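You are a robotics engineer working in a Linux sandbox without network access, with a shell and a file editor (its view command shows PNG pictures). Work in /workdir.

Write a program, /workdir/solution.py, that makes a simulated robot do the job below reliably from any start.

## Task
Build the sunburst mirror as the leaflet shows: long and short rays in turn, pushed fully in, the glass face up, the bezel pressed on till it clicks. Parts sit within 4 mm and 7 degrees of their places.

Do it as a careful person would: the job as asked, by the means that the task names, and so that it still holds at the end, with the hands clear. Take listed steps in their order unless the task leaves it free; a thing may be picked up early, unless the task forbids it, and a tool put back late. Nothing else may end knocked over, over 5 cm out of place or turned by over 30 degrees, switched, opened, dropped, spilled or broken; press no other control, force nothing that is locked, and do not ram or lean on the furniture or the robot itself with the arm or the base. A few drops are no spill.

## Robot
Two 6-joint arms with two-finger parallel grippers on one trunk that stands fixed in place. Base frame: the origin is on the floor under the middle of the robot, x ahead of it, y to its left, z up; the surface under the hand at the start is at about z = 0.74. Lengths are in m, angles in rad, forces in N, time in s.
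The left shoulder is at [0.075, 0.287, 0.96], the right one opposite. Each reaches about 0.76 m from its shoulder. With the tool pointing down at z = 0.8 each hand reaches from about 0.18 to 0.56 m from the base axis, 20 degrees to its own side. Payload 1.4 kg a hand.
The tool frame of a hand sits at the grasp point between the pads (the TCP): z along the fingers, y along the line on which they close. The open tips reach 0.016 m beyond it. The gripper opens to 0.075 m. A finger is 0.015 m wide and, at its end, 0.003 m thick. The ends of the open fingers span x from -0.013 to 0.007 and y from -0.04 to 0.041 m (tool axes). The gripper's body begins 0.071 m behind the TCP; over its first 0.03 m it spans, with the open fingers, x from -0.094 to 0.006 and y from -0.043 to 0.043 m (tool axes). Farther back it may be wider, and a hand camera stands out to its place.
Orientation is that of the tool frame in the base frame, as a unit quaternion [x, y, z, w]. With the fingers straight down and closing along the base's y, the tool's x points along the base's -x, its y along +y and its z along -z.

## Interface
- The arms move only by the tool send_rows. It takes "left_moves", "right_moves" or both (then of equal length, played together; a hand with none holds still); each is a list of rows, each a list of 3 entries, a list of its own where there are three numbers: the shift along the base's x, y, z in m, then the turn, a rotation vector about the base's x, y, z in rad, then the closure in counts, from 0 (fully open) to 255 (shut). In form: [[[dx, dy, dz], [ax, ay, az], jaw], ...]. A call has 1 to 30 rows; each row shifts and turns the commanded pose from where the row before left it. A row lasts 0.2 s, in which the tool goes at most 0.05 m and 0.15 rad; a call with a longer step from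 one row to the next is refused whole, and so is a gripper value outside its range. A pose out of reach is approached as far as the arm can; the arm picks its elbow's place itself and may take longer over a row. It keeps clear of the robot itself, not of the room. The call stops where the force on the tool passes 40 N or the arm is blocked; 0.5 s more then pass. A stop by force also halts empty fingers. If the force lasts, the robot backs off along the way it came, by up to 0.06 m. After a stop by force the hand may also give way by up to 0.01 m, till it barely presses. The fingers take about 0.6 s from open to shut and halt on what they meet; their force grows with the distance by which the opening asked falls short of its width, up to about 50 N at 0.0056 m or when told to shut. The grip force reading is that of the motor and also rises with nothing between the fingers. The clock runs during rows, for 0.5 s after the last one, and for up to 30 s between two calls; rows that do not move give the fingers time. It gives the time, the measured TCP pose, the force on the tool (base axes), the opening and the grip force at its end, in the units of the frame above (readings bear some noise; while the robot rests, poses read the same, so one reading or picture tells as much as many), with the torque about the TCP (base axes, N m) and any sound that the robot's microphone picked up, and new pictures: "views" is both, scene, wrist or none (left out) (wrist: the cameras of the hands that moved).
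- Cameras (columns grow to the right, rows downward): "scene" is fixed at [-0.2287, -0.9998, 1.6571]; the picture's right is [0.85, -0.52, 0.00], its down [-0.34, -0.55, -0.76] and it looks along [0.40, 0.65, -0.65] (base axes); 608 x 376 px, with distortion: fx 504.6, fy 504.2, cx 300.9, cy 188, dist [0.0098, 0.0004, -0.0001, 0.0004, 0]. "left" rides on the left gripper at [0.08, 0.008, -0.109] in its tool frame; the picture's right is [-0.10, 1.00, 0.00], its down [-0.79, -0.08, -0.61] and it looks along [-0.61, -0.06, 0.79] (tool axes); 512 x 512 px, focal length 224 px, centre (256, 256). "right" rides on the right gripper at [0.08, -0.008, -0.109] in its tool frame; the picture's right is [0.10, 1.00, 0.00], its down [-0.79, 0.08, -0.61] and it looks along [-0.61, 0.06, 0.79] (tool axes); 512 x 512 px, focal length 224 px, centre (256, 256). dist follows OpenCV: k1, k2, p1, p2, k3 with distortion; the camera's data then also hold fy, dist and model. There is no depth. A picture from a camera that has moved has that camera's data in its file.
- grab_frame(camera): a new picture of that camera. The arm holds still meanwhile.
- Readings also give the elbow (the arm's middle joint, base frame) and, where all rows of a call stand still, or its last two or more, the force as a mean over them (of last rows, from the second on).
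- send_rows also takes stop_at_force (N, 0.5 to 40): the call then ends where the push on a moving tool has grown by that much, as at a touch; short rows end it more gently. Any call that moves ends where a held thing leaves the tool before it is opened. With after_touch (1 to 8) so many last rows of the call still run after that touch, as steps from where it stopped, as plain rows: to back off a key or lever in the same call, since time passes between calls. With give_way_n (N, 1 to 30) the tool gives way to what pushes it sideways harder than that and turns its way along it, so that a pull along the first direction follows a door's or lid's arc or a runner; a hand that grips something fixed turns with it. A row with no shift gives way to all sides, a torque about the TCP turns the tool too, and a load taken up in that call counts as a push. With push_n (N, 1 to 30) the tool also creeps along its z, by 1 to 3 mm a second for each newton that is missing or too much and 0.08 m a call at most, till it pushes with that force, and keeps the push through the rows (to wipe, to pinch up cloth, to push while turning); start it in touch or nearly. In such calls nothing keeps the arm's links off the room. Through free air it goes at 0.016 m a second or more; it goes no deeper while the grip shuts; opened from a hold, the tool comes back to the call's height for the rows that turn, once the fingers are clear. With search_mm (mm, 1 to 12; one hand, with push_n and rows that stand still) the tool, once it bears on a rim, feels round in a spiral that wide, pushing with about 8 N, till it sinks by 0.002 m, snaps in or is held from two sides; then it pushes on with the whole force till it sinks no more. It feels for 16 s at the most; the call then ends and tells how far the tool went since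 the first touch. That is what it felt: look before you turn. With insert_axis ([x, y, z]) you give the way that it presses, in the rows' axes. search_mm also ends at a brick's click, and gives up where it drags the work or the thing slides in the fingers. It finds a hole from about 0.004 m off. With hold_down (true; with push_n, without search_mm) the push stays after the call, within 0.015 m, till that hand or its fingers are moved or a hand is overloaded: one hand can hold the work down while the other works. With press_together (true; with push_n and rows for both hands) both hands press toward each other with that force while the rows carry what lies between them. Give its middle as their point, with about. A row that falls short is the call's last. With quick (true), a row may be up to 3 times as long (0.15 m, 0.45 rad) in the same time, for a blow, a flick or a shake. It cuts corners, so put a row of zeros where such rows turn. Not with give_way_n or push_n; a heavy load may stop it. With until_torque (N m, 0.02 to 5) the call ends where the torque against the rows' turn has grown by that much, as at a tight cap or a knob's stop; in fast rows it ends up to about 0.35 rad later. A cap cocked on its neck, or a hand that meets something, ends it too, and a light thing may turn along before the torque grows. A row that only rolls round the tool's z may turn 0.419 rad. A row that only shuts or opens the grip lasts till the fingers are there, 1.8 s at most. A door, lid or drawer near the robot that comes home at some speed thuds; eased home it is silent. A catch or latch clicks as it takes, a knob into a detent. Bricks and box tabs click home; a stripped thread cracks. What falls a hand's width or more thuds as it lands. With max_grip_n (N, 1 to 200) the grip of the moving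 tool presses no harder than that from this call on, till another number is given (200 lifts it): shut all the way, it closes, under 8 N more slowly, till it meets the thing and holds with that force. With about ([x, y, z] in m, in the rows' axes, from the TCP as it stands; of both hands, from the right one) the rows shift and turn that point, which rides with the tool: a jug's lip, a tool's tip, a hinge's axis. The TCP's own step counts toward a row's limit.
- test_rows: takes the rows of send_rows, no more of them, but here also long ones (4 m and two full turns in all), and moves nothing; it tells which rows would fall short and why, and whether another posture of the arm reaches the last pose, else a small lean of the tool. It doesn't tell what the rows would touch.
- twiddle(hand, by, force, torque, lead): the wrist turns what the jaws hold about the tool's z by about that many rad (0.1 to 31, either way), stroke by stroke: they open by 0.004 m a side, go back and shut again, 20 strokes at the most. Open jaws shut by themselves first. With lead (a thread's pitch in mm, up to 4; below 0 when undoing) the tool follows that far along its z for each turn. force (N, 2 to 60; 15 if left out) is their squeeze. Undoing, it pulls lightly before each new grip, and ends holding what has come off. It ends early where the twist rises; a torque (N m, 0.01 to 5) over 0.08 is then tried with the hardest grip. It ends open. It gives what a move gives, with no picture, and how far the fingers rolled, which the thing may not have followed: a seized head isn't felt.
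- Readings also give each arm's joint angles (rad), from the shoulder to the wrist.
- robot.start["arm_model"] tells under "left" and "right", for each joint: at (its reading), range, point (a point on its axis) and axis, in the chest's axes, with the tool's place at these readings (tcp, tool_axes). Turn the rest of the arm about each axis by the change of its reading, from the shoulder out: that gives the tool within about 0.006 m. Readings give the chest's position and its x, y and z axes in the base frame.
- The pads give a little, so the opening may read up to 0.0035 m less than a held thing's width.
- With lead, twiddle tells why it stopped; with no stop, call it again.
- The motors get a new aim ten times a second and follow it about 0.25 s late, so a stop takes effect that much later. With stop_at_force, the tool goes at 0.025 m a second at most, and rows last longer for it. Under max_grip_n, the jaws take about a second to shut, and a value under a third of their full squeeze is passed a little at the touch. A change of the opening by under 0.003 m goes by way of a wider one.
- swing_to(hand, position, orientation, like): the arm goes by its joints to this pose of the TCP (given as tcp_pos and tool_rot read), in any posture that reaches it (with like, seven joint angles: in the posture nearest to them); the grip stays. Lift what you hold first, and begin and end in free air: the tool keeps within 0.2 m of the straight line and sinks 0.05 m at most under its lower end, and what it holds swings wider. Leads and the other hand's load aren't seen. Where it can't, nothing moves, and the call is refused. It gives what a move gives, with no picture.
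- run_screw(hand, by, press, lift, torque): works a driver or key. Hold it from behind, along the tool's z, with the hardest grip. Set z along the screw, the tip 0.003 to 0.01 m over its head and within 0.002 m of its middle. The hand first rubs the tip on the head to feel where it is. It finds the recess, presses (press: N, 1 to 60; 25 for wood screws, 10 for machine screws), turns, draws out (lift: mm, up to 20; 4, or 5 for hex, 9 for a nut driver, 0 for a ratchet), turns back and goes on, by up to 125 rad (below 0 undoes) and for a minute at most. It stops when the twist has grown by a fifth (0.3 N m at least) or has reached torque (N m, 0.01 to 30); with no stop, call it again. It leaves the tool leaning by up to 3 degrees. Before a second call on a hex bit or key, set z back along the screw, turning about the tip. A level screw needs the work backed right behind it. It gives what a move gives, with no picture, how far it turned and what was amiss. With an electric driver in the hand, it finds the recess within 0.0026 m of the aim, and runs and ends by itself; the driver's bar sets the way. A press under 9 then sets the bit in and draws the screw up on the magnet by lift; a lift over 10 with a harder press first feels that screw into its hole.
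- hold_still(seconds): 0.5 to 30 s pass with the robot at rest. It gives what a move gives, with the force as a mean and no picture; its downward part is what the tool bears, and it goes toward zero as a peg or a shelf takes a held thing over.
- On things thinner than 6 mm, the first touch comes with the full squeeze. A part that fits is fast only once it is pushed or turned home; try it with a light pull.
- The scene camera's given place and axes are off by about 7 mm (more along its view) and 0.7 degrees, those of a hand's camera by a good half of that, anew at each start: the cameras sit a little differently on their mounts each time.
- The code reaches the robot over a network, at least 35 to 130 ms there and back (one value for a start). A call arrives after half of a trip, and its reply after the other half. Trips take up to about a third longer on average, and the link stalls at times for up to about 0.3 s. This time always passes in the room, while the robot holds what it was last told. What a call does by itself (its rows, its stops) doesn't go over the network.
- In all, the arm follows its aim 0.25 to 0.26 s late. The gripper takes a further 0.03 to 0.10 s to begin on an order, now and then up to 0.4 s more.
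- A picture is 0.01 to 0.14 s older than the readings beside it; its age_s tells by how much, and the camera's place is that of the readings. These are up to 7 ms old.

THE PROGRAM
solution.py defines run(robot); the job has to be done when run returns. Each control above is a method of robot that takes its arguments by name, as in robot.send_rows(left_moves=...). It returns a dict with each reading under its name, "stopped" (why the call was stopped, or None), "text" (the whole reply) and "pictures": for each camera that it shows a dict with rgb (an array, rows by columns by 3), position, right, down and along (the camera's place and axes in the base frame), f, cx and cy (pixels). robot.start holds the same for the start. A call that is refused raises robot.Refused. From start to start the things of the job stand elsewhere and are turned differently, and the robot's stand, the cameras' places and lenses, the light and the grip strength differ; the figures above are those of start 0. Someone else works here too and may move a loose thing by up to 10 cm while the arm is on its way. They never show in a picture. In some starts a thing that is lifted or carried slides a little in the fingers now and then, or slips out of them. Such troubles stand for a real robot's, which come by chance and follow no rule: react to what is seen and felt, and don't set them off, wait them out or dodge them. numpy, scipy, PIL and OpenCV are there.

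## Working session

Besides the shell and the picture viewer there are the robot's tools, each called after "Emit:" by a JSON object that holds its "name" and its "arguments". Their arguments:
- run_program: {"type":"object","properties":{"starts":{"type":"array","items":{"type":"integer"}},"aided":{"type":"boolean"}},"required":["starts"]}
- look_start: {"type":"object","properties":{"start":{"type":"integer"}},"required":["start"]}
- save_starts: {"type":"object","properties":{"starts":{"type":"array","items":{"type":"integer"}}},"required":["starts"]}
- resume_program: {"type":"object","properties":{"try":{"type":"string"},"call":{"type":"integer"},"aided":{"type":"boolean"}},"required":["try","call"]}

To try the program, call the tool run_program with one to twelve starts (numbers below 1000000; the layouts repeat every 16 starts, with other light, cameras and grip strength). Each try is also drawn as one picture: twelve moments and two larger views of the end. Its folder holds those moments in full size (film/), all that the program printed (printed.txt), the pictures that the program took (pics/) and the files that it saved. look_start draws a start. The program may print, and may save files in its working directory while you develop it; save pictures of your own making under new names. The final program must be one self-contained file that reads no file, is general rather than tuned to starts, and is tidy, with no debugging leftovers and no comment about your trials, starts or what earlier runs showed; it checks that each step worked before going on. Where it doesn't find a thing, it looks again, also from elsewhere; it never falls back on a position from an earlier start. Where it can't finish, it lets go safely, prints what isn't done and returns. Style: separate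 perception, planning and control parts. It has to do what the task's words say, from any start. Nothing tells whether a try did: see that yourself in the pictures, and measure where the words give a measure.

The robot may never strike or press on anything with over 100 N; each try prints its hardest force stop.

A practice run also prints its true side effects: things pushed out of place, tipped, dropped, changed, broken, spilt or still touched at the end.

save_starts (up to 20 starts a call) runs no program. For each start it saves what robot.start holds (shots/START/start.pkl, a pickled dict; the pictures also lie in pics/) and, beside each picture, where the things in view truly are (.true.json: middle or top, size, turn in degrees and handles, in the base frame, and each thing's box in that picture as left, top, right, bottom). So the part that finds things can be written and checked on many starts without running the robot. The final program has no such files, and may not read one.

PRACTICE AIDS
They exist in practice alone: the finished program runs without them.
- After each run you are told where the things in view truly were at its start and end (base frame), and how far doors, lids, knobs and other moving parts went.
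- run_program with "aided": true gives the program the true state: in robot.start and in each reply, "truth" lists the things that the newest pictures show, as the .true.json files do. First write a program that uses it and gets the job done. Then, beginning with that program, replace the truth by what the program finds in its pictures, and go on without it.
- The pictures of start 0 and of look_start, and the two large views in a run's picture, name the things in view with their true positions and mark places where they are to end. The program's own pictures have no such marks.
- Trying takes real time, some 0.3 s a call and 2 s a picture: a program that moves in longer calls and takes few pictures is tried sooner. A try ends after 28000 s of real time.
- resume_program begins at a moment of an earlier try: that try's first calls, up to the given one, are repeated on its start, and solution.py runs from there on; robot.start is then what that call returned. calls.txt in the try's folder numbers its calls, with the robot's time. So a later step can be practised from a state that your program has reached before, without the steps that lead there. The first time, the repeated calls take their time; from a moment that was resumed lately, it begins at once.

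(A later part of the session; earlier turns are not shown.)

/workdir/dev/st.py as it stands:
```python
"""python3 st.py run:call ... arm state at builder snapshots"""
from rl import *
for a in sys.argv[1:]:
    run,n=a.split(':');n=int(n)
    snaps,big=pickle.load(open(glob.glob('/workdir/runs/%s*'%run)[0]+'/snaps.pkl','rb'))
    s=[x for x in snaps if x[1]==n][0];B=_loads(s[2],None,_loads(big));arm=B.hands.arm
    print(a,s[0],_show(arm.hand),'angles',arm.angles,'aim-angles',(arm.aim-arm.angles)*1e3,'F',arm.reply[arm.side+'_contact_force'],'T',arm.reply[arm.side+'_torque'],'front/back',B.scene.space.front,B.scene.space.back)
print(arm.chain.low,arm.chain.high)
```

Emit:
{"name": "run_program", "arguments": {"starts": [80,84,85,86,88,89,90,91,92,93,94,95], "aided": true}}

```text
start 80: the program ran to its end; ended at 1459 s after 681 calls; force stops 0; side effects: none; picture: runs/038_start80/film.png
truly, at the start (base frame, m): mirror hub middle [0.374, 0.16, 0.752], turned -14.0 degrees; long gold ray middle [0.571, 0.092, 0.746], turned -98.0 degrees; short teal ray middle [0.444, 0.03, 0.746], turned 65.0 degrees; long gold ray middle [0.544, -0.121, 0.746], turned -114.0 degrees; short teal ray middle [0.46, -0.28, 0.746], turned -21.0 degrees; long gold ray middle [0.358, -0.133, 0.746], turned -138.0 degrees; short teal ray middle [0.471, -0.086, 0.746], turned 113.0 degrees; long gold ray middle [0.347, 0.318, 0.746], turned -159.0 degrees; short teal ray middle [0.334, -0.025, 0.746], turned 10.0 degrees; long gold ray middle [0.515, 0.107, 0.746], turned 71.0 degrees; short teal ray middle [0.299, -0.299, 0.746], turned 12.0 degrees; long gold ray middle [0.517, 0.325, 0.746], turned 172.0 degrees; short teal ray middle [0.461, -0.394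, 0.746], turned -38.0 degrees; round mirror middle [0.427, 0.41, 0.747], turned -8.0 degrees; gold bezel middle [0.331, -0.506, 0.752], turned -23.0 degrees; leaflet middle [0.678, -0.047, 0.887], turned -89.0 degrees
truly, at the end (base frame, m): mirror hub middle [0.38, 0.004, 0.752], turned -92.0 degrees; long gold ray middle [0.464, 0.046, 0.75], turned 26.0 degrees; short teal ray middle [0.459, 0.0, 0.75], turned -3.0 degrees; long gold ray middle [0.377, -0.09, 0.75], turned -92.0 degrees; short teal ray middle [0.344, 0.074, 0.75], turned 117.0 degrees; long gold ray middle [0.298, -0.039, 0.75], turned -153.0 degrees; short teal ray middle [0.337, -0.064, 0.75], turned -123.0 degrees; long gold ray middle [0.384, 0.097, 0.75], turned 88.0 degrees; short teal ray middle [0.301, 0.007, 0.75], turned 177.0 degrees; long gold ray middle [0.3, 0.053, 0.75], turned 149.0 degrees; short teal ray middle [0.423, 0.07, 0.75], turned 57.0 degrees; long gold ray middle [0.459, -0.047, 0.75], turned -33.0 degrees; short teal ray middle [0.417, -0.066, 0.75], turned -61.0 degrees; round mirror middle [0.38, 0.003, 0.769], turned -63.0 degrees; gold bezel middle [0.38, 0.004, 0.775], turned -17.0 degrees; stopper pack middle [0.335, 0.51, 0.75], turned -95.0 degrees
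The sunburst mirror is built.
real [1279.  304.] calls 681 failures 1

start 84: the program ran to its end; ended at 221 s after 107 calls; force stops 0; side effects: none; picture: runs/038_start84/film.png
truly, at the start (base frame, m): mirror hub middle [0.475, 0.134, 0.752], turned -1.0 degrees; long gold ray middle [0.378, 0.235, 0.746], turned 93.0 degrees; short teal ray middle [0.459, -0.001, 0.746], turned -27.0 degrees; long gold ray middle [0.469, 0.469, 0.746], turned -37.0 degrees; short teal ray middle [0.585, -0.223, 0.746], turned 90.0 degrees; long gold ray middle [0.317, 0.301, 0.746], turned -84.0 degrees; short teal ray middle [0.532, -0.154, 0.746], turned 129.0 degrees; long gold ray middle [0.337, 0.051, 0.746], turned -26.0 degrees; short teal ray middle [0.562, -0.01, 0.746], turned 69.0 degrees; long gold ray middle [0.518, 0.316, 0.746], turned 100.0 degrees; short teal ray middle [0.309, -0.045, 0.746], turned -79.0 degrees; long gold ray middle [0.572, 0.293, 0.746], turned 105.0 degrees; short teal ray middle [0.322, -0.39, 0.746], turned -20.0 degrees; round mirror middle [0.348, 0.459, 0.747], turned 129.0 degrees; gold bezel middle [0.393, -0.266, 0.752], turned 102.0 degrees; oak table top middle [0.4, -0.6, 0.796], turned -90.0 degrees
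truly, at the end (base frame, m): mirror hub middle [0.528, 0.119, 0.752], turned -2.0 degrees; long gold ray middle [0.378, 0.235, 0.746], turned 93.0 degrees; short teal ray middle [0.459, -0.001, 0.746], turned -27.0 degrees; long gold ray middle [0.469, 0.469, 0.746], turned -37.0 degrees; short teal ray middle [0.585, -0.223, 0.746], turned 90.0 degrees; long gold ray middle [0.317, 0.301, 0.746], turned -84.0 degrees; short teal ray middle [0.532, -0.154, 0.746], turned 129.0 degrees; long gold ray middle [0.337, 0.051, 0.746], turned -26.0 degrees; short teal ray middle [0.562, -0.01, 0.746], turned 69.0 degrees; long gold ray middle [0.518, 0.316, 0.746], turned 100.0 degrees; short teal ray middle [0.309, -0.045, 0.746], turned -79.0 degrees; long gold ray middle [0.572, 0.293, 0.746], turned 105.0 degrees; short teal ray middle [0.322, -0.39, 0.746], turned -20.0 degrees; round mirror middle [0.348, 0.459, 0.747], turned 129.0 degrees; gold bezel middle [0.393, -0.266, 0.752], turned 102.0 degrees; stopper pack middle [0.335, 0.56, 0.75], turned -95.0 degrees
Stopped: the hub is not where it was.
Not done: fitting 12 of the rays; checking that the rays are fully in; laying the mirror in; pressing the bezel on.
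real [155. 104.] calls 107 failures 7

start 85: the program ran to its end; ended at 1399 s after 664 calls; force stops 0; side effects: none; picture: runs/038_start85/film.png
truly, at the start (base frame, m): mirror hub middle [0.53, 0.081, 0.752], turned -1.0 degrees; long gold ray middle [0.31, 0.406, 0.746], turned -86.0 degrees; short teal ray middle [0.435, -0.029, 0.746], turned -171.0 degrees; long gold ray middle [0.295, 0.305, 0.746], turned 10.0 degrees; short teal ray middle [0.381, 0.041, 0.746], turned -119.0 degrees; long gold ray middle [0.48, 0.212, 0.746], turned -51.0 degrees; short teal ray middle [0.59, -0.305, 0.746], turned -179.0 degrees; long gold ray middle [0.41, 0.374, 0.746], turned -78.0 degrees; short teal ray middle [0.413, -0.115, 0.746], turned -9.0 degrees; long gold ray middle [0.52, -0.138, 0.746], turned -64.0 degrees; short teal ray middle [0.458, -0.351, 0.746], turned 112.0 degrees; long gold ray middle [0.301, 0.082, 0.746], turned -52.0 degrees; short teal ray middle [0.682, -0.286, 0.746], turned 165.0 degrees; round mirror middle [0.519, 0.345, 0.747], turned -86.0 degrees; gold bezel middle [0.353, -0.362, 0.752], turned -153.0 degrees; leaflet middle [0.684, 0.026, 0.887], turned -91.0 degrees
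truly, at the end (base frame, m): mirror hub middle [0.371, -0.003, 0.752], turned 29.0 degrees; long gold ray middle [0.29, -0.048, 0.75], turned -151.0 degrees; short teal ray middle [0.292, -0.002, 0.75], turned 179.0 degrees; long gold ray middle [0.452, -0.05, 0.75], turned -30.0 degrees; short teal ray middle [0.411, 0.065, 0.75], turned 61.0 degrees; long gold ray middle [0.452, 0.044, 0.75], turned 31.0 degrees; short teal ray middle [0.411, -0.071, 0.75], turned -60.0 degrees; long gold ray middle [0.372, -0.096, 0.75], turned -89.0 degrees; short teal ray middle [0.332, 0.067, 0.75], turned 120.0 degrees; long gold ray middle [0.291, 0.043, 0.75], turned 151.0 degrees; short teal ray middle [0.331, -0.071, 0.75], turned -121.0 degrees; short teal ray middle [0.45, -0.003, 0.75], turned 1.0 degrees; round mirror middle [0.371, -0.003, 0.769], turned -146.0 degrees; gold bezel middle [0.371, -0.003, 0.775], turned -91.0 degrees; stopper pack middle [0.335, 0.56, 0.75], turned -95.0 degrees; oak table top middle [0.4, -0.6, 0.796], turned -90.0 degrees
truly, parts that move: brown mailer right inner wall turns from 90 (shut) to 0 (open) degrees: -0 at the start, -0 to -0 on the way, -0 at the end
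The sunburst mirror is built.
real [1218.  271.] calls 664 failures 1

start 86: the program ran to its end; ended at 1326 s after 662 calls; force stops 0; side effects: none; picture: runs/038_start86/film.png
truly, at the start (base frame, m): mirror hub middle [0.317, 0.079, 0.752], turned -179.0 degrees; long gold ray middle [0.33, 0.374, 0.746], turned 47.0 degrees; short teal ray middle [0.232, -0.157, 0.746], turned -97.0 degrees; long gold ray middle [0.446, 0.141, 0.746], turned 87.0 degrees; short teal ray middle [0.409, 0.028, 0.746], turned 86.0 degrees; long gold ray middle [0.266, 0.218, 0.746], turned 9.0 degrees; short teal ray middle [0.255, -0.06, 0.746], turned 13.0 degrees; long gold ray middle [0.436, 0.283, 0.746], turned -122.0 degrees; short teal ray middle [0.453, -0.061, 0.746], turned 50.0 degrees; long gold ray middle [0.396, 0.499, 0.746], turned 130.0 degrees; short teal ray middle [0.312, -0.13, 0.746], turned -27.0 degrees; long gold ray middle [0.508, 0.044, 0.746], turned 66.0 degrees; short teal ray middle [0.594, -0.209, 0.746], turned 76.0 degrees; round mirror middle [0.45, 0.382, 0.747], turned 165.0 degrees; gold bezel middle [0.436, -0.213, 0.752], turned -106.0 degrees; leaflet middle [0.629, 0.08, 0.887], turned -90.0 degrees
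truly, at the end (base frame, m): mirror hub middle [0.366, 0.004, 0.752], turned -32.0 degrees; long gold ray middle [0.368, 0.097, 0.75], turned 89.0 degrees; short teal ray middle [0.324, -0.063, 0.75], turned -123.0 degrees; long gold ray middle [0.283, -0.04, 0.75], turned -152.0 degrees; short teal ray middle [0.407, 0.071, 0.75], turned 58.0 degrees; long gold ray middle [0.445, -0.047, 0.75], turned -33.0 degrees; short teal ray middle [0.286, 0.006, 0.75], turned 178.0 degrees; long gold ray middle [0.448, 0.048, 0.75], turned 29.0 degrees; short teal ray middle [0.328, 0.073, 0.75], turned 119.0 degrees; long gold ray middle [0.286, 0.053, 0.75], turned 149.0 degrees; short teal ray middle [0.403, -0.066, 0.75], turned -62.0 degrees; long gold ray middle [0.364, -0.09, 0.75], turned -91.0 degrees; short teal ray middle [0.444, 0.001, 0.75], turned -2.0 degrees; round mirror middle [0.366, 0.003, 0.769], turned 112.0 degrees; gold bezel middle [0.366, 0.004, 0.775], turned -80.0 degrees; oak table top middle [0.35, -0.55, 0.796], turned -90.0 degrees
The sunburst mirror is built.
real [1197.  260.] calls 662 failures 1

start 88: the program ran to its end; ended at 1374 s after 670 calls; force stops 0; side effects: none; picture: runs/038_start88/film.png
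truly, at the start (base frame, m): mirror hub middle [0.37, -0.005, 0.752], turned -88.0 degrees; long gold ray middle [0.494, 0.269, 0.746], turned -157.0 degrees; short teal ray middle [0.507, -0.026, 0.746], turned 127.0 degrees; long gold ray middle [0.358, 0.521, 0.746], turned 176.0 degrees; short teal ray middle [0.392, -0.133, 0.746], turned 11.0 degrees; long gold ray middle [0.541, 0.076, 0.746], turned -119.0 degrees; short teal ray middle [0.307, 0.186, 0.746], turned -154.0 degrees; long gold ray middle [0.491, 0.153, 0.746], turned 5.0 degrees; short teal ray middle [0.457, -0.21, 0.746], turned -176.0 degrees; long gold ray middle [0.486, 0.45, 0.746], turned 7.0 degrees; short teal ray middle [0.579, -0.274, 0.746], turned 14.0 degrees; long gold ray middle [0.357, 0.28, 0.746], turned 17.0 degrees; short teal ray middle [0.532, -0.119, 0.746], turned -144.0 degrees; round mirror middle [0.355, 0.42, 0.747], turned -180.0 degrees; gold bezel middle [0.367, -0.407, 0.752], turned 118.0 degrees; oak table top middle [0.4, -0.55, 0.796], turned -90.0 degrees
truly, at the end (base frame, m): mirror hub middle [0.37, -0.003, 0.752], turned -33.0 degrees; long gold ray middle [0.288, -0.045, 0.75], turned -153.0 degrees; short teal ray middle [0.334, 0.068, 0.75], turned 118.0 degrees; long gold ray middle [0.454, 0.039, 0.75], turned 26.0 degrees; short teal ray middle [0.291, 0.001, 0.75], turned 177.0 degrees; long gold ray middle [0.374, 0.091, 0.75], turned 89.0 degrees; short teal ray middle [0.45, -0.008, 0.75], turned -4.0 degrees; long gold ray middle [0.366, -0.097, 0.75], turned -93.0 degrees; short teal ray middle [0.414, 0.063, 0.75], turned 56.0 degrees; long gold ray middle [0.448, -0.054, 0.75], turned -33.0 degrees; short teal ray middle [0.406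, -0.073, 0.75], turned -63.0 degrees; long gold ray middle [0.292, 0.049, 0.75], turned 145.0 degrees; short teal ray middle [0.327, -0.07, 0.75], turned -124.0 degrees; round mirror middle [0.37, -0.004, 0.769], turned 123.0 degrees; gold bezel middle [0.37, -0.003, 0.775], turned 149.0 degrees; oak table top middle [0.4, -0.55, 0.796], turned -90.0 degrees
truly, parts that move: brown mailer right inner wall turns from 90 (shut) to 0 (open) degrees: -0 at the start, -0 to -0 on the way, -0 at the end
The sunburst mirror is built.
real [1213.  278.] calls 670 failures 0

start 89: the program ran to its end; ended at 1404 s after 712 calls; force stops 0; side effects: none; picture: runs/038_start89/film.png
truly, at the start (base frame, m): mirror hub middle [0.397, -0.019, 0.752], turned 14.0 degrees; long gold ray middle [0.276, 0.002, 0.746], turned 98.0 degrees; short teal ray middle [0.376, -0.425, 0.746], turned -76.0 degrees; long gold ray middle [0.193, -0.026, 0.746], turned -76.0 degrees; short teal ray middle [0.24, -0.15, 0.746], turned 143.0 degrees; long gold ray middle [0.199, 0.335, 0.746], turned 27.0 degrees; short teal ray middle [0.28, -0.28, 0.746], turned -79.0 degrees; long gold ray middle [0.432, 0.451, 0.746], turned 33.0 degrees; short teal ray middle [0.397, -0.191, 0.746], turned -27.0 degrees; long gold ray middle [0.26, 0.145, 0.746], turned -5.0 degrees; short teal ray middle [0.546, -0.328, 0.746], turned 144.0 degrees; long gold ray middle [0.422, 0.204, 0.746], turned 124.0 degrees; short teal ray middle [0.333, -0.244, 0.746], turned -82.0 degrees; round mirror middle [0.333, 0.261, 0.747], turned -172.0 degrees; gold bezel middle [0.281, -0.436, 0.752], turned -118.0 degrees; leaflet middle [0.559, -0.005, 0.887], turned -92.0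 degrees
truly, at the end (base frame, m): mirror hub middle [0.33, 0.001, 0.752], turned -153.0 degrees; long gold ray middle [0.334, 0.096, 0.75], turned 87.0 degrees; short teal ray middle [0.408, -0.003, 0.75], turned -3.0 degrees; long gold ray middle [0.251, 0.052, 0.75], turned 146.0 degrees; short teal ray middle [0.287, -0.067, 0.75], turned -122.0 degrees; long gold ray middle [0.325, -0.094, 0.75], turned -93.0 degrees; short teal ray middle [0.293, 0.072, 0.75], turned 117.0 degrees; long gold ray middle [0.413, 0.043, 0.75], turned 26.0 degrees; short teal ray middle [0.372, 0.068, 0.75], turned 59.0 degrees; long gold ray middle [0.407, -0.05, 0.75], turned -34.0 degrees; short teal ray middle [0.366, -0.069, 0.75], turned -63.0 degrees; long gold ray middle [0.247, -0.042, 0.75], turned -152.0 degrees; short teal ray middle [0.25, 0.004, 0.75], turned 178.0 degrees; round mirror middle [0.329, 0.0, 0.769], turned 157.0 degrees; gold bezel middle [0.33, 0.001, 0.775], turned -28.0 degrees; stopper pack middle [0.235, 0.51, 0.75], turned -95.0 degrees
The sunburst mirror is built.
real [1222.  264.] calls 712 failures 3

start 90: the program ran to its end; ended at 1469 s after 681 calls; force stops 0; side effects: none; picture: runs/038_start90/film.png
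truly, at the start (base frame, m): mirror hub middle [0.426, 0.065, 0.752], turned 14.0 degrees; long gold ray middle [0.423, 0.208, 0.746], turned -96.0 degrees; short teal ray middle [0.508, -0.265, 0.746], turned 127.0 degrees; long gold ray middle [0.341, 0.33, 0.746], turned -109.0 degrees; short teal ray middle [0.575, 0.043, 0.746], turned 84.0 degrees; long gold ray middle [0.548, 0.354, 0.746], turned -114.0 degrees; short teal ray middle [0.391, -0.059, 0.746], turned 138.0 degrees; long gold ray middle [0.566, 0.184, 0.746], turned -174.0 degrees; short teal ray middle [0.402, -0.165, 0.746], turned 9.0 degrees; long gold ray middle [0.476, 0.259, 0.746], turned 108.0 degrees; short teal ray middle [0.59, -0.24, 0.746], turned 85.0 degrees; long gold ray middle [0.568, 0.471, 0.746], turned 164.0 degrees; short teal ray middle [0.543, -0.12, 0.746], turned -46.0 degrees; round mirror middle [0.418, 0.444, 0.747], turned 118.0 degrees; gold bezel middle [0.346, -0.268, 0.752], turned 93.0 degrees; oak table top middle [0.45, -0.55, 0.796], turned -90.0 degrees
truly, at the end (base frame, m): mirror hub middle [0.415, 0.003, 0.752], turned -150.0 degrees; long gold ray middle [0.414, -0.09, 0.75], turned -91.0 degrees; short teal ray middle [0.455, 0.071, 0.75], turned 58.0 degrees; long gold ray middle [0.335, 0.05, 0.75], turned 149.0 degrees; short teal ray middle [0.495, 0.003, 0.75], turned 0.0 degrees; long gold ray middle [0.496, 0.049, 0.75], turned 29.0 degrees; short teal ray middle [0.376, 0.072, 0.75], turned 119.0 degrees; long gold ray middle [0.416, 0.097, 0.75], turned 88.0 degrees; short teal ray middle [0.375, -0.067, 0.75], turned -120.0 degrees; long gold ray middle [0.334, -0.043, 0.75], turned -151.0 degrees; short teal ray middle [0.455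, -0.065, 0.75], turned -58.0 degrees; long gold ray middle [0.496, -0.043, 0.75], turned -29.0 degrees; short teal ray middle [0.336, 0.003, 0.75], turned -180.0 degrees; round mirror middle [0.414, 0.003, 0.769], turned 62.0 degrees; gold bezel middle [0.415, 0.003, 0.775], turned 124.0 degrees; oak table top middle [0.45, -0.55, 0.796], turned -90.0 degrees
truly, parts that move: brown mailer right inner wall turns from 90 (shut) to 0 (open) degrees: -0 at the start, -0 to -0 on the way, -0 at the end
The sunburst mirror is built.
real [1275.  289.] calls 681 failures 0

start 91: the program ran to its end; ended at 1285 s after 630 calls; force stops 0; side effects: none; picture: runs/038_start91/film.png
truly, at the start (base frame, m): mirror hub middle [0.39, -0.02, 0.752], turned -90.0 degrees; long gold ray middle [0.437, 0.288, 0.746], turned -176.0 degrees; short teal ray middle [0.505, -0.172, 0.746], turned 83.0 degrees; long gold ray middle [0.266, 0.07, 0.746], turned -48.0 degrees; short teal ray middle [0.408, -0.136, 0.746], turned -29.0 degrees; long gold ray middle [0.439, 0.405, 0.746], turned 67.0 degrees; short teal ray middle [0.407, -0.26, 0.746], turned -170.0 degrees; long gold ray middle [0.421, 0.074, 0.746], turned 6.0 degrees; short teal ray middle [0.354, -0.193, 0.746], turned -178.0 degrees; long gold ray middle [0.459, 0.16, 0.746], turned -23.0 degrees; short teal ray middle [0.242, -0.456, 0.746], turned 154.0 degrees; long gold ray middle [0.531, 0.31, 0.746], turned 78.0 degrees; short teal ray middle [0.26, -0.221, 0.746], turned -66.0 degrees; round mirror middle [0.322, 0.369, 0.747], turned 120.0 degrees; gold bezel middle [0.454, -0.407, 0.752], turned 146.0 degrees; stopper pack middle [0.285, 0.51, 0.75], turned -95.0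 degrees
truly, at the end (base frame, m): mirror hub middle [0.35, 0.01, 0.752], turned -93.0 degrees; long gold ray middle [0.345, -0.083, 0.75], turned -94.0 degrees; short teal ray middle [0.429, 0.006, 0.75], turned -3.0 degrees; long gold ray middle [0.271, 0.062, 0.75], turned 147.0 degrees; short teal ray middle [0.271, 0.014, 0.75], turned 179.0 degrees; long gold ray middle [0.433, 0.052, 0.75], turned 26.0 degrees; short teal ray middle [0.313, 0.081, 0.75], turned 117.0 degrees; long gold ray middle [0.354, 0.105, 0.75], turned 88.0 degrees; short teal ray middle [0.306, -0.057, 0.75], turned -123.0 degrees; long gold ray middle [0.267, -0.032, 0.75], turned -153.0 degrees; short teal ray middle [0.385, -0.06, 0.75], turned -63.0 degrees; long gold ray middle [0.428, -0.04, 0.75], turned -33.0 degrees; short teal ray middle [0.393, 0.077, 0.75], turned 58.0 degrees; round mirror middle [0.349, 0.01, 0.769], turned 64.0 degrees; gold bezel middle [0.35, 0.01, 0.775], turned -162.0 degrees; stopper pack middle [0.285, 0.51, 0.75], turned -95.0 degrees
truly, parts that move: brown mailer right inner wall turns from 90 (shut) to 0 (open) degrees: -0 at the start, -0 to -0 on the way, -0 at the end
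The sunburst mirror is built.
real [1116.  260.] calls 630 failures 0

start 92: the program ran to its end; ended at 1446 s after 682 calls; force stops 0; side effects: none; picture: runs/038_start92/film.png
truly, at the start (base frame, m): mirror hub middle [0.548, 0.107, 0.752], turned 152.0 degrees; long gold ray middle [0.435, 0.271, 0.746], turned 38.0 degrees; short teal ray middle [0.407, 0.071, 0.746], turned 64.0 degrees; long gold ray middle [0.561, 0.234, 0.746], turned 20.0 degrees; short teal ray middle [0.404, -0.299, 0.746], turned 88.0 degrees; long gold ray middle [0.436, 0.411, 0.746], turned -71.0 degrees; short teal ray middle [0.343, 0.091, 0.746], turned 86.0 degrees; long gold ray middle [0.492, 0.564, 0.746], turned 79.0 degrees; short teal ray middle [0.655, -0.201, 0.746], turned 85.0 degrees; long gold ray middle [0.571, 0.362, 0.746], turned 143.0 degrees; short teal ray middle [0.48, -0.099, 0.746], turned -82.0 degrees; long gold ray middle [0.393, 0.554, 0.746], turned 48.0 degrees; short teal ray middle [0.576, -0.029, 0.746], turned -171.0 degrees; round mirror middle [0.565, 0.528, 0.747], turned -150.0 degrees; gold bezel middle [0.506, -0.235, 0.752], turned 0.0 degrees; oak table top middle [0.45, -0.5, 0.796], turned -90.0 degrees
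truly, at the end (base frame, m): mirror hub middle [0.404, 0.004, 0.752], turned 87.0 degrees; long gold ray middle [0.482, -0.047, 0.75], turned -33.0 degrees; short teal ray middle [0.446, 0.071, 0.75], turned 59.0 degrees; long gold ray middle [0.399, -0.091, 0.75], turned -93.0 degrees; short teal ray middle [0.367, 0.074, 0.75], turned 119.0 degrees; long gold ray middle [0.321, -0.038, 0.75], turned -154.0 degrees; short teal ray middle [0.483, 0.0, 0.75], turned -3.0 degrees; long gold ray middle [0.486, 0.047, 0.75], turned 29.0 degrees; short teal ray middle [0.441, -0.066, 0.75], turned -62.0 degrees; long gold ray middle [0.326, 0.055, 0.75], turned 146.0 degrees; short teal ray middle [0.325, 0.008, 0.75], turned 176.0 degrees; long gold ray middle [0.408, 0.097, 0.75], turned 87.0 degrees; short teal ray middle [0.36, -0.064, 0.75], turned -123.0 degrees; round mirror middle [0.404, 0.003, 0.769], turned 153.0 degrees; gold bezel middle [0.404, 0.004, 0.775], turned 28.0 degrees; oak table top middle [0.45, -0.5, 0.796], turned -90.0 degrees
The sunburst mirror is built.
real [1216.  296.] calls 682 failures 2

start 93: the program ran to its end; ended at 1501 s after 693 calls; force stops 0; side effects: none; picture: runs/038_start93/film.png
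truly, at the start (base frame, m): mirror hub middle [0.518, 0.034, 0.752], turned -177.0 degrees; long gold ray middle [0.577, 0.438, 0.746], turned 34.0 degrees; short teal ray middle [0.433, -0.154, 0.746], turned -90.0 degrees; long gold ray middle [0.477, 0.443, 0.746], turned 87.0 degrees; short teal ray middle [0.336, -0.145, 0.746], turned -97.0 degrees; long gold ray middle [0.576, 0.25, 0.746], turned 134.0 degrees; short teal ray middle [0.357, -0.278, 0.746], turned -174.0 degrees; long gold ray middle [0.347, 0.356, 0.746], turned -160.0 degrees; short teal ray middle [0.56, -0.171, 0.746], turned -118.0 degrees; long gold ray middle [0.503, 0.16, 0.746], turned 158.0 degrees; short teal ray middle [0.429, -0.424, 0.746], turned 158.0 degrees; long gold ray middle [0.352, 0.053, 0.746], turned -37.0 degrees; short teal ray middle [0.399, -0.034, 0.746], turned -133.0 degrees; round mirror middle [0.491, 0.326, 0.747], turned -90.0 degrees; gold bezel middle [0.6, -0.445, 0.752], turned -161.0 degrees; stopper pack middle [0.385, 0.51, 0.75], turned -95.0 degrees
truly, at the end (base frame, m): mirror hub middle [0.403, 0.003, 0.752], turned -161.0 degrees; long gold ray middle [0.333, 0.065, 0.75], turned 137.0 degrees; short teal ray middle [0.456, 0.063, 0.75], turned 47.0 degrees; long gold ray middle [0.314, -0.027, 0.75], turned -163.0 degrees; short teal ray middle [0.482, -0.014, 0.75], turned -13.0 degrees; long gold ray middle [0.384, -0.09, 0.75], turned -103.0 degrees; short teal ray middle [0.326, 0.018, 0.75], turned 167.0 degrees; long gold ray middle [0.474, -0.061, 0.75], turned -43.0 degrees; short teal ray middle [0.35, -0.057, 0.75], turned -133.0 degrees; long gold ray middle [0.492, 0.032, 0.75], turned 17.0 degrees; short teal ray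 middle [0.428, -0.073, 0.75], turned -73.0 degrees; long gold ray middle [0.422, 0.094, 0.75], turned 77.0 degrees; short teal ray middle [0.378, 0.077, 0.75], turned 107.0 degrees; round mirror middle [0.404, 0.003, 0.769], turned -127.0 degrees; gold bezel middle [0.403, 0.003, 0.775], turned 178.0 degrees; stopper pack middle [0.385, 0.51, 0.75], turned -95.0 degrees
truly, parts that move: brown mailer right inner wall turns from 90 (shut) to 0 (open) degrees: -0 at the start, -0 to -0 on the way, -0 at the end; brown mailer right wall top turns from 90 (shut) to 0 (open) degrees: -0 at the start, -0 to -0 on the way, -0 at the end
The sunburst mirror is built.
real [1323.  291.] calls 693 failures 1

start 94: the program ran to its end; ended at 1434 s after 697 calls; force stops 0; side effects: none; picture: runs/038_start94/film.png
truly, at the start (base frame, m): mirror hub middle [0.479, -0.146, 0.752], turned 179.0 degrees; long gold ray middle [0.306, 0.248, 0.746], turned -119.0 degrees; short teal ray middle [0.309, -0.348, 0.746], turned -10.0 degrees; long gold ray middle [0.234, 0.325, 0.746], turned -107.0 degrees; short teal ray middle [0.46, -0.28, 0.746], turned 135.0 degrees; long gold ray middle [0.398, 0.479, 0.746], turned -15.0 degrees; short teal ray middle [0.343, -0.196, 0.746], turned 27.0 degrees; long gold ray middle [0.332, 0.029, 0.746], turned 157.0 degrees; short teal ray middle [0.577, -0.31, 0.746], turned 64.0 degrees; long gold ray middle [0.45, 0.025, 0.746], turned -43.0 degrees; short teal ray middle [0.448, -0.417, 0.746], turned 29.0 degrees; long gold ray middle [0.465, 0.129, 0.746], turned 145.0 degrees; short teal ray middle [0.245, -0.436, 0.746], turned -21.0 degrees; round mirror middle [0.371, 0.371, 0.747], turned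 127.0 degrees; gold bezel middle [0.337, -0.07, 0.752], turned -99.0 degrees; stopper pack middle [0.285, 0.51, 0.75], turned -95.0 degrees
truly, at the end (base frame, m): mirror hub middle [0.369, 0.004, 0.752], turned 86.0 degrees; long gold ray middle [0.36, -0.09, 0.75], turned -96.0 degrees; short teal ray middle [0.335, 0.077, 0.75], turned 115.0 degrees; long gold ray middle [0.376, 0.097, 0.75], turned 85.0 degrees; short teal ray middle [0.29, 0.011, 0.75], turned 176.0 degrees; long gold ray middle [0.455, 0.045, 0.75], turned 25.0 degrees; short teal ray middle [0.323, -0.062, 0.75], turned -125.0 degrees; long gold ray middle [0.285, -0.035, 0.75], turned -155.0 degrees; short teal ray middle [0.448, -0.002, 0.75], turned -5.0 degrees; long gold ray middle [0.292, 0.058, 0.75], turned 145.0 degrees; short teal ray middle [0.413, 0.069, 0.75], turned 55.0 degrees; long gold ray middle [0.445, -0.048, 0.75], turned -34.0 degrees; short teal ray middle [0.403, -0.067, 0.75], turned -64.0 degrees; round mirror middle [0.369, 0.004, 0.769], turned 68.0 degrees; gold bezel middle [0.369, 0.004, 0.775], turned -104.0 degrees; stopper pack middle [0.285, 0.51, 0.75], turned -95.0 degrees
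truly, parts that move: brown mailer right inner wall turns from 90 (shut) to 0 (open) degrees: -0 at the start, -0 to -0 on the way, -0 at the end
The sunburst mirror is built.
real [1255.  265.] calls 697 failures 0

start 95: the program ran to its end; ended at 1306 s after 634 calls; force stops 0; side effects: none; picture: runs/038_start95/film.png
truly, at the start (base frame, m): mirror hub middle [0.503, 0.073, 0.752], turned -73.0 degrees; long gold ray middle [0.395, 0.387, 0.746], turned -123.0 degrees; short teal ray middle [0.366, -0.26, 0.746], turned -178.0 degrees; long gold ray middle [0.347, 0.276, 0.746], turned 31.0 degrees; short teal ray middle [0.419, -0.177, 0.746], turned 138.0 degrees; long gold ray middle [0.457, 0.528, 0.746], turned -166.0 degrees; short teal ray middle [0.557, -0.073, 0.746], turned 43.0 degrees; long gold ray middle [0.633, 0.229, 0.746], turned -96.0 degrees; short teal ray middle [0.335, -0.107, 0.746], turned 85.0 degrees; long gold ray middle [0.436, 0.19, 0.746], turned -2.0 degrees; short teal ray middle [0.338, 0.096, 0.746], turned 153.0 degrees; long gold ray middle [0.626, 0.108, 0.746], turned -113.0 degrees; short teal ray middle [0.482, -0.362, 0.746], turned 173.0 degrees; round mirror middle [0.543, 0.422, 0.747], turned 81.0 degrees; gold bezel middle [0.52, -0.211, 0.752], turned -84.0 degrees; leaflet middle [0.733, 0.099, 0.887], turned -90.0 degrees
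truly, at the end (base frame, m): mirror hub middle [0.417, 0.002, 0.752], turned 147.0 degrees; long gold ray middle [0.338, 0.054, 0.75], turned 146.0 degrees; short teal ray middle [0.338, 0.007, 0.75], turned 177.0 degrees; long gold ray middle [0.333, -0.041, 0.75], turned -152.0 degrees; short teal ray middle [0.373, -0.064, 0.75], turned -124.0 degrees; long gold ray middle [0.496, -0.049, 0.75], turned -32.0 degrees; short teal ray middle [0.46, 0.069, 0.75], turned 57.0 degrees; long gold ray middle [0.423, 0.096, 0.75], turned 86.0 degrees; short teal ray middle [0.381, 0.073, 0.75], turned 117.0 degrees; long gold ray middle [0.412, -0.092, 0.75], turned -92.0 degrees; short teal ray middle [0.497, -0.002, 0.75], turned -2.0 degrees; long gold ray middle [0.501, 0.044, 0.75], turned 26.0 degrees; short teal ray middle [0.452, -0.068, 0.75], turned -63.0 degrees; round mirror middle [0.543, 0.422, 0.747], turned 81.0 degrees; gold bezel middle [0.5, -0.242, 0.752], turned -85.0 degrees; oak table top middle [0.45, -0.55, 0.796], turned -90.0 degrees
truly, parts that move: brown mailer right inner wall turns from 90 (shut) to 0 (open) degrees: -0 at the start, -0 to -0 on the way, -0 at the end; brown mailer right wall top turns from 90 (shut) to 0 (open) degrees: -0 at the start, -0 to -0 on the way, -0 at the end
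Stopped: no arm can move the mirror.
Not done: laying the mirror in; pressing the bezel on.
real [1127.  257.] calls 634 failures 7
```

```bash
cd /workdir; dev/f 038; dev/l 038 84:26:50 95:605:622; grep -h "take " runs/038*/log.txt | sed 's/  */ /g' | grep -E "(long|short).*\]\[ ?-?(20|40|140|160) " | cut -c1-100; cd dev; python3 rl.py 038_start84 3 1 0,0,512,360 $(grep " look " ../runs/038_start84/log.txt | awk '{print $1}' | head -5 | paste -sd' ') $(grep FAILURE ../runs/038_start84/log.txt | awk '{print $1"m"}' | sed -n 2p)
```

```text
== 038_start80 enter 12 miss 0 reseat 1 around 0
358 short ray gone w=49.9|669 HEARD snap
== 038_start84 enter 0 miss 0 reseat 0 around 1
28 hub gone w=75.0|86 hub gone w=75.0|90 hub gone w=75.0|94 hub gone w=75.0|98 hub gone w=75.0|102 hub gone w=75.0|106 hub gone w=75.0
== 038_start85 enter 12 miss 0 reseat 2 around 0
45 long ray gone w=50.0|651 HEARD snap
== 038_start86 enter 12 miss 0 reseat 0 around 0
36 bezel is not in the fingers w=0.0|651 HEARD snap
== 038_start88 enter 12 miss 0 reseat 2 around 0
656 HEARD snap
== 038_start89 enter 12 miss 0 reseat 0 around 0
64 STOPPED stopped in row 9 (right hand): the held thing left the tool|65 right arm stopped: stopped in row 9 (right hand): the held thing le|175 long ray is not in the fingers w=0.0|574 STOPPED stopped in row 23 (right hand): the held thing left the to|575 right arm stopped: stopped in row 23 (right hand): the held thing |700 HEARD snap
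== 038_start90 enter 12 miss 0 reseat 4 around 0
668 HEARD snap
== 038_start91 enter 12 miss 0 reseat 1 around 0
619 HEARD snap
== 038_start92 enter 13 miss 1 reseat 1 around 1
50 short ray gone w=49.7|589 hub gone w=56.3|672 HEARD snap
== 038_start93 enter 13 miss 1 reseat 0 around 1
549 short ray gone w=50.1|680 HEARD snap
== 038_start94 enter 12 miss 0 reseat 4 around 0
685 HEARD snap
== 038_start95 enter 12 miss 0 reseat 2 around 0
621 no arm can move the mirror w=74.6|623 no arm can move the mirror w=74.6|625 no arm can move the mirror w=74.6|627 no arm can move the mirror w=74.6|629 no arm can move the mirror w=74.6|631 no arm can move the mirror w=74.6|633 no arm can move the mirror w=74.6
== 84
26 study_hub
28 look l z90.3 off(-0.0 0.0 0.0) w75.0 n1
28 FAILURE the hub is not where it was w=75.0
28 let_go
30 look l z109.5 off(-1.2 0.1 0.1) w75.0 n2 PARTS15
30 look_around
32 look l z141.7 off(0.9 0.1 0.0) w75.0 n2 PARTS15
34 look l z122.0 off(-5.3 -0.7 -0.5) w75.0 n4 PARTS15
36 look l z123.5 off(-1.5 -0.1 -0.0) w75.0 n4 PARTS15
38 look l z121.6 off(-0.2 0.0 -0.1) w75.0 n7 PARTS15
40 look l z139.9 off(-0.6 0.1 0.0) w75.0 n3 PARTS15
42 look l z139.5 off(-1.6 0.1 0.3) w75.0 n5 PARTS15
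44 look l z141.9 off(-0.4 -0.0 0.2) w75.0 n4 PARTS15
44 rest
47 look r z138.7 off(0.0 -0.0 -0.3) w75.0 n2 PARTS15
49 look r z132.7 off(0.0 0.0 0.0) w75.0 n0 PARTS15
== 95
606 push_in 6
608 let_go
609 inspect_rays
611 look l z92.2 off(-3.6 -0.1 0.1) w74.9 n0 PARTS16 hubmove[-2.4 -2.0]/-1.4 err[-11 -0]/-0.1
614 look l z81.0 off(-3.6 0.0 -0.0) w74.9 n0 PARTS16 hubmove[1.9 1.6]/0.2 err[-9 1]/0.1
614 rest
618 look r z83.8 off(-3.8 -0.0 -0.0) w74.6 n0 PARTS16 hubmove[-1.7 -1.5]/0.1 err[-11 -0]/0.2
621 look r z86.8 off(-2.3 0.0 0.1) w74.6 n0 PARTS16 hubmove[-1.8 2.2]/0.2 err[-13 2]/0.4
621 = [0.7 1.0 -0.3 0.3 0.9 -0.5 0.7 1.1 1.6 0.4 0.1 0.0]
621 fit_mirror
621 stack mirror [0.006]
621 take mirror@[660 -32]/0 none
621 FAILURE no arm can move the mirror w=74.6
621 let_go
 55 124 take long@[185 -23]/-75 right c10.6 [38 0 -2][ 40 -10 24] ->[312 -348]/15
 68 148 take long@[226 -89]/-59 right c2.2 [18 0 -3][20 0 24] ->[355 -315]/31
 478 962 take short@[251 -464]/155 right c2.6 [18 0 -4][-140 0 0] ->[404 -80]/-62
 519 1096 take short@[660 -206]/86 right c3.6 [18 0 -2][-20 -10 -35] ->[448 -85]/-63
 513 1039 take short@[238 -442]/-21 right c2.0 [25 0 -4][40 0 0] ->[404 -82]/-63
 229 471 take long@[623 233]/-100 left c6.0 [18 0 -2][-20 10 24] ->[450 86]/61
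 272 564 take long@[616 110]/-112 left c5.4 [25 0 -2][-20 10 24] ->[447 85]/61
 551 1122 take short@[473 -362]/174 right c2.3 [18 0 -3][-160 -10 12] ->[452 -85]/-62
```

View /workdir/dev/m.jpg

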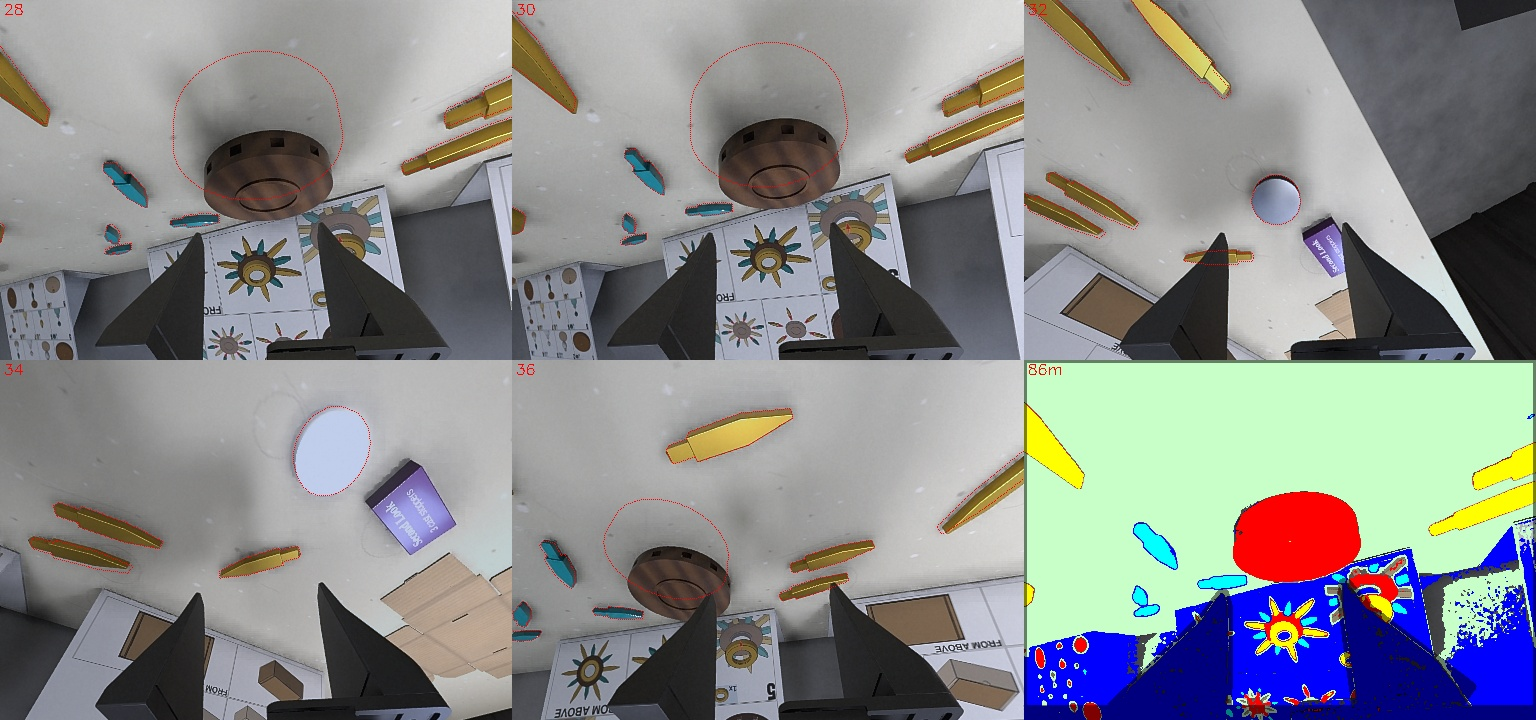

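```bash
cd /workdir; dev/l 038 86:30:42 89:55:72 89:166:184 89:566:590 92:580:594; grep -m1 PARTS16 runs/038_start95/log.txt | cut -c1-100;  cd dev; python3 rl.py 038_start86 3 1 0,0,512,360 33 038_start89:58 68 179 578 038_start92:589 038_start95:$(grep -m1 PARTS16 ../runs/038_start95/log.txt | awk '{print $1}') 2>&1 | tail -3
```

```text
== 86
31 look r z93.4 off(-6.2 -0.5 -0.2) w75.0 n4 hubmove[0.2 -0.2]/0.0 err[-2 2]/-0.5
31 fit_rays
31 fit_ray long
31 park bezel@[433 -217]/0
31 take bezel@[433 -217]/0 right c0.1 [-13 33 16][15 0 0] ->[435 -240]/0
33 look r z80.4 off(3.4 -0.1 -0.6) w50.0 n5 hubmove[-4.2 -0.5]/0.0 err[-6 1]/-0.5
34 trim x0 [1.9 -0.1 2.5] [-0.1 -0.3 -0.0]
36 FAILURE the bezel is not in the fingers as it should be w=0.0
36 let_go
40 look r z112.6 off(3.5 -0.2 0.3) w75.0 n6 hubmove[-0.8 0.4]/0.0 err[-7 1]/-0.5
40 park short@[302 -130]/-26
40 take short@[302 -130]/-26 right c0.7 [18 0 -4][0 0 0] ->[441 -205]/19
42 look r z51.4 off(-1.2 -0.2 -0.4) w50.0 n7 hubmove[4.7 -1.0]/0.3 err[-2 0]/-0.2
== 89
55 park long@[185 -23]/-75
55 take long@[185 -23]/-75 right c10.6 [38 0 -2][ 40 -10 24] ->[312 -348]/15
55 rest
59 look r z56.4 off(-0.5 0.0 -0.0) w51.0 n1
60 trim x0 [-0.6 0.6 0.4] [-0.1 -0.2 0.2]
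62 carry_over [312 -348 746][15 0 0]
64 STOPPED stopped in row 9 (right hand): the held thing left the tool; the commanded pose is now the measured one
65 FAILURE the right arm stopped: stopped in row 9 (right hand): the held thing left the tool; the commanded pose is now the measu
65 let_go
68 look r z109.7 off(0.9 0.3 -0.4) w74.5 n6 hubmove[4.6 0.5]/-0.1 err[-4 6]/0.5
68 park long@[226 -89]/-59
68 take long@[226 -89]/-59 right c2.2 [18 0 -3][20 0 24] ->[355 -315]/31
70 look r z53.3 off(0.6 0.0 -0.5) w49.7 n2 hubmove[1.2 1.0]/0.5 err[-3 7]/1.0
72 trim x1 [-0.1 0.8 -0.6] [0.1 0.0 0.2]
== 89
167 look r z9.6 off(-0.0 -0.2 -0.3) w15.9 n1 hubmove[0.5 1.2]/0.1 err[-4 5]/1.3 sup0.91 slid[0.0 0.0 0.0] end[-20.9 0.4 -0.2][0.1 
167 = True
168 fit_ray long
168 take long@[304 202]/-4 left c0.4 [18 0 -4][0 0 0] ->[376 88]/58
168 rest
172 look l z55.6 off(-1.6 0.1 0.1) w50.0 n2 hubmove[-2.4 0.1]/-0.2 err[-6 5]/0.1
173 trim x0 [0.1 -0.9 1.6] [0.0 -0.0 -0.4]
175 FAILURE the long ray is not in the fingers as it should be w=0.0
175 let_go
179 look l z111.6 off(-2.0 0.1 0.0) w74.8 n4 hubmove[1.1 0.2]/0.1 err[-5 5]/0.2
179 fit_ray long
179 park long@[240 133]/-5
179 take long@[240 133]/-5 left c1.2 [38 0 -3][ 0 0 24] ->[271 202]/-5
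181 look l z58.1 off(-1.2 0.3 0.0) w50.0 n2 hubmove[-3.5 -0.8]/-0.0 err[-8 5]/0.2
182 trim x0 [-1.7 0.3 -1.8] [0.1 0.1 -0.1]
184 carry_over [271 202 746][-5 0 0]
== 89
566 look r z54.9 off(-1.2 -0.2 -0.1) w75.1 n0 hubmove[-1.5 -2.2]/0.2 err[-4 3]/0.7
566 take short@[548 -322]/144 right c1.0 [18 0 -3][180 0 -24] ->[371 -83]/-62
568 look r z57.4 off(2.3 -0.1 -0.1) w50.0 n1
570 trim x1 [-0.3 -1.1 -1.3] [-0.1 0.2 -0.1]
572 carry_over [371 -83 746][-62 0 0]
574 STOPPED stopped in row 23 (right hand): the held thing left the tool; the commanded pose is now the measured one
575 FAILURE the right arm stopped: stopped in row 23 (right hand): the held thing left the tool; the commanded pose is now the mea
575 let_go
578 look r z112.3 off(0.6 0.0 -0.0) w75.1 n1
578 fit_ray short
578 park short@[416 -201]/139
578 take short@[416 -201]/139 right c1.0 [25 0 -3][ 0 0 24] ->[401 -255]/94
580 look r z55.4 off(1.0 0.0 0.0) w50.0 n1
581 trim x0 [-0.4 -0.6 -0.0] [-0.0 -0.2 -0.3]
583 carry_over [401 -255 746][94 0 0]
586 look r z52.8 off(0.0 0.0 -0.0) w15.9 n0 sup0.94 slid[0.1 0.6 -0.2] heldz54.8/T54 tilt1
586 set_down [401 -255 746][94 0 0]
589 take short@[401 -239]/95 right c0.4 [9 0 -4][0 0 0] ->[371 -83]/-62
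== 92
581 look l z63.6 off(2.0 -0.1 -0.3) w74.6 n1
582 trim x0 [-2.0 0.5 -1.0] [-0.0 0.2 0.1]
584 carry_over [404 1 762][-57 0 0]
587 look l z58.1 off(1.2 -0.0 -0.1) w56.3 n0 hubmove[6.6 2.5]/0.5 err[6 -1]/1.3 sup0.91 slid[2.8 0.8 0.1] rel[-6.7 -5.0]/T[-4 -6] 
589 look l z34.0 off(1.2 -0.0 -0.1) w56.3 n0 sup0.82 slid[0.0 0.0 0.0] heldz28.8/T27 tilt1
589 FAILURE the hub is not where it was w=56.3
589 let_go
589 lay_aside (0,)
591 set_down [350 200 740][3 0 0]
 534  1088       look r z73.4 off(-1.8 -0.2 -0.1) w74.9 n2 PARTS16 hubmove[1.9 -2.2]/-0.1 err[-11 -0
    L,big=rundata(run);s,f=L[call];B=_loads(s[2],None,_loads(big));j=json.load(open(f[:-3]+'json'))
                           ~^^^^^^
KeyError: 58
```

```bash
cd /workdir/dev; python3 rl.py 038_start86 3 1 0,0,512,360 33 038_start89:172 179 038_start92:589 589m 038_start95:534 2>&1 | tail -3; python3 st.py 038_start86:36 038_start89:175; sed -n 172,177p ../runs/038_start89/calls.txt; cat t6.py
```

```text
038_start86:36 recover [418 -183 754][15  0  0] angles [0.31 0.81 1.58 0.74 1.53 0.  ] aim-angles [  3.63  19.88  13.56 -15.39  13.69   5.67] F [-0.5, -0.9, 2.0] T [0.05, 0.03, -0.01] front/back 0.17500000000000002 0.56
038_start89:175 recover [293 202 742][-3  0  0] angles [0.38 0.43 2.3  0.31 1.54 0.32] aim-angles [ 15.16  16.33  20.37 -12.47   2.68 -18.26] F [1.1, 0.9, 6.3] T [-0.02, 0.02, 0.07] front/back 0.12 0.5
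[-2.58 -1.54  0.03 -1.54  0.03 -2.06] [3.02 2.06 3.05 1.54 3.11 2.06]
172 347.6 s send_rows
173 349.5 s send_rows
174 351.7 s send_rows
175 352.8 s send_rows
176 354.0 s send_rows
177 356.2 s send_rows
from rl import *
def prep(run,n):
    B,T,args,p=snap(run,n);arm=B.hands.arm
    if not args[0] or args[0][0]: arm.adopt(arm.chain.forward(arm.angles))
    return B,arm.view()
for run,n in(('036_start75',629),('036_start79',672)):
    B,v=prep(run,n);sc=B.scene;v=v.without([B.hands.arm.held]);hub=Part.lying('hub',sc.hub.xy,sc.hub.yaw)
    v.fit([hub],SLIDING,reaches=(24,12,6));c=v.without(sc.fitted.values());c.fit([hub],SLIDING,levelling(.002,.002))
    sp=c.edges(hub,3)[0][:,:2]-hub.xy;sp/=length(sp)[:,None]
    print(run,(hub.xy-sc.hub.xy)*1e3,hub.support,hub.shown,len(sp),np.linalg.eigvalsh(sp.T@sp)/len(sp),sc.grain.turn(c,hub))
# plate corner
A=[];b=[]
for run,n,px in(('036_start75',499,(927-768,84)),('036_start75',506,(1330-1152,70)),('036_start78',513,(908-768,829-786))):
    B,v=prep(run,n);px=np.array([px])/.75
    print(v.camera[:3,3]*1e3,[v.ground(px,h)[0]*1e3 for h in(.10,.115,.135)])
B,v=prep('036_start76',650);sm=cv2.GaussianBlur(v.rgb,(0,0),.7);c=np.log(sm[...,2]/sm[...,0]);print(c[165,195:260:4],v.light[165,195:260:4],np.percentile(c[v.masks['table']&(v.open>0)],[1,10,50,90,99]))
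```

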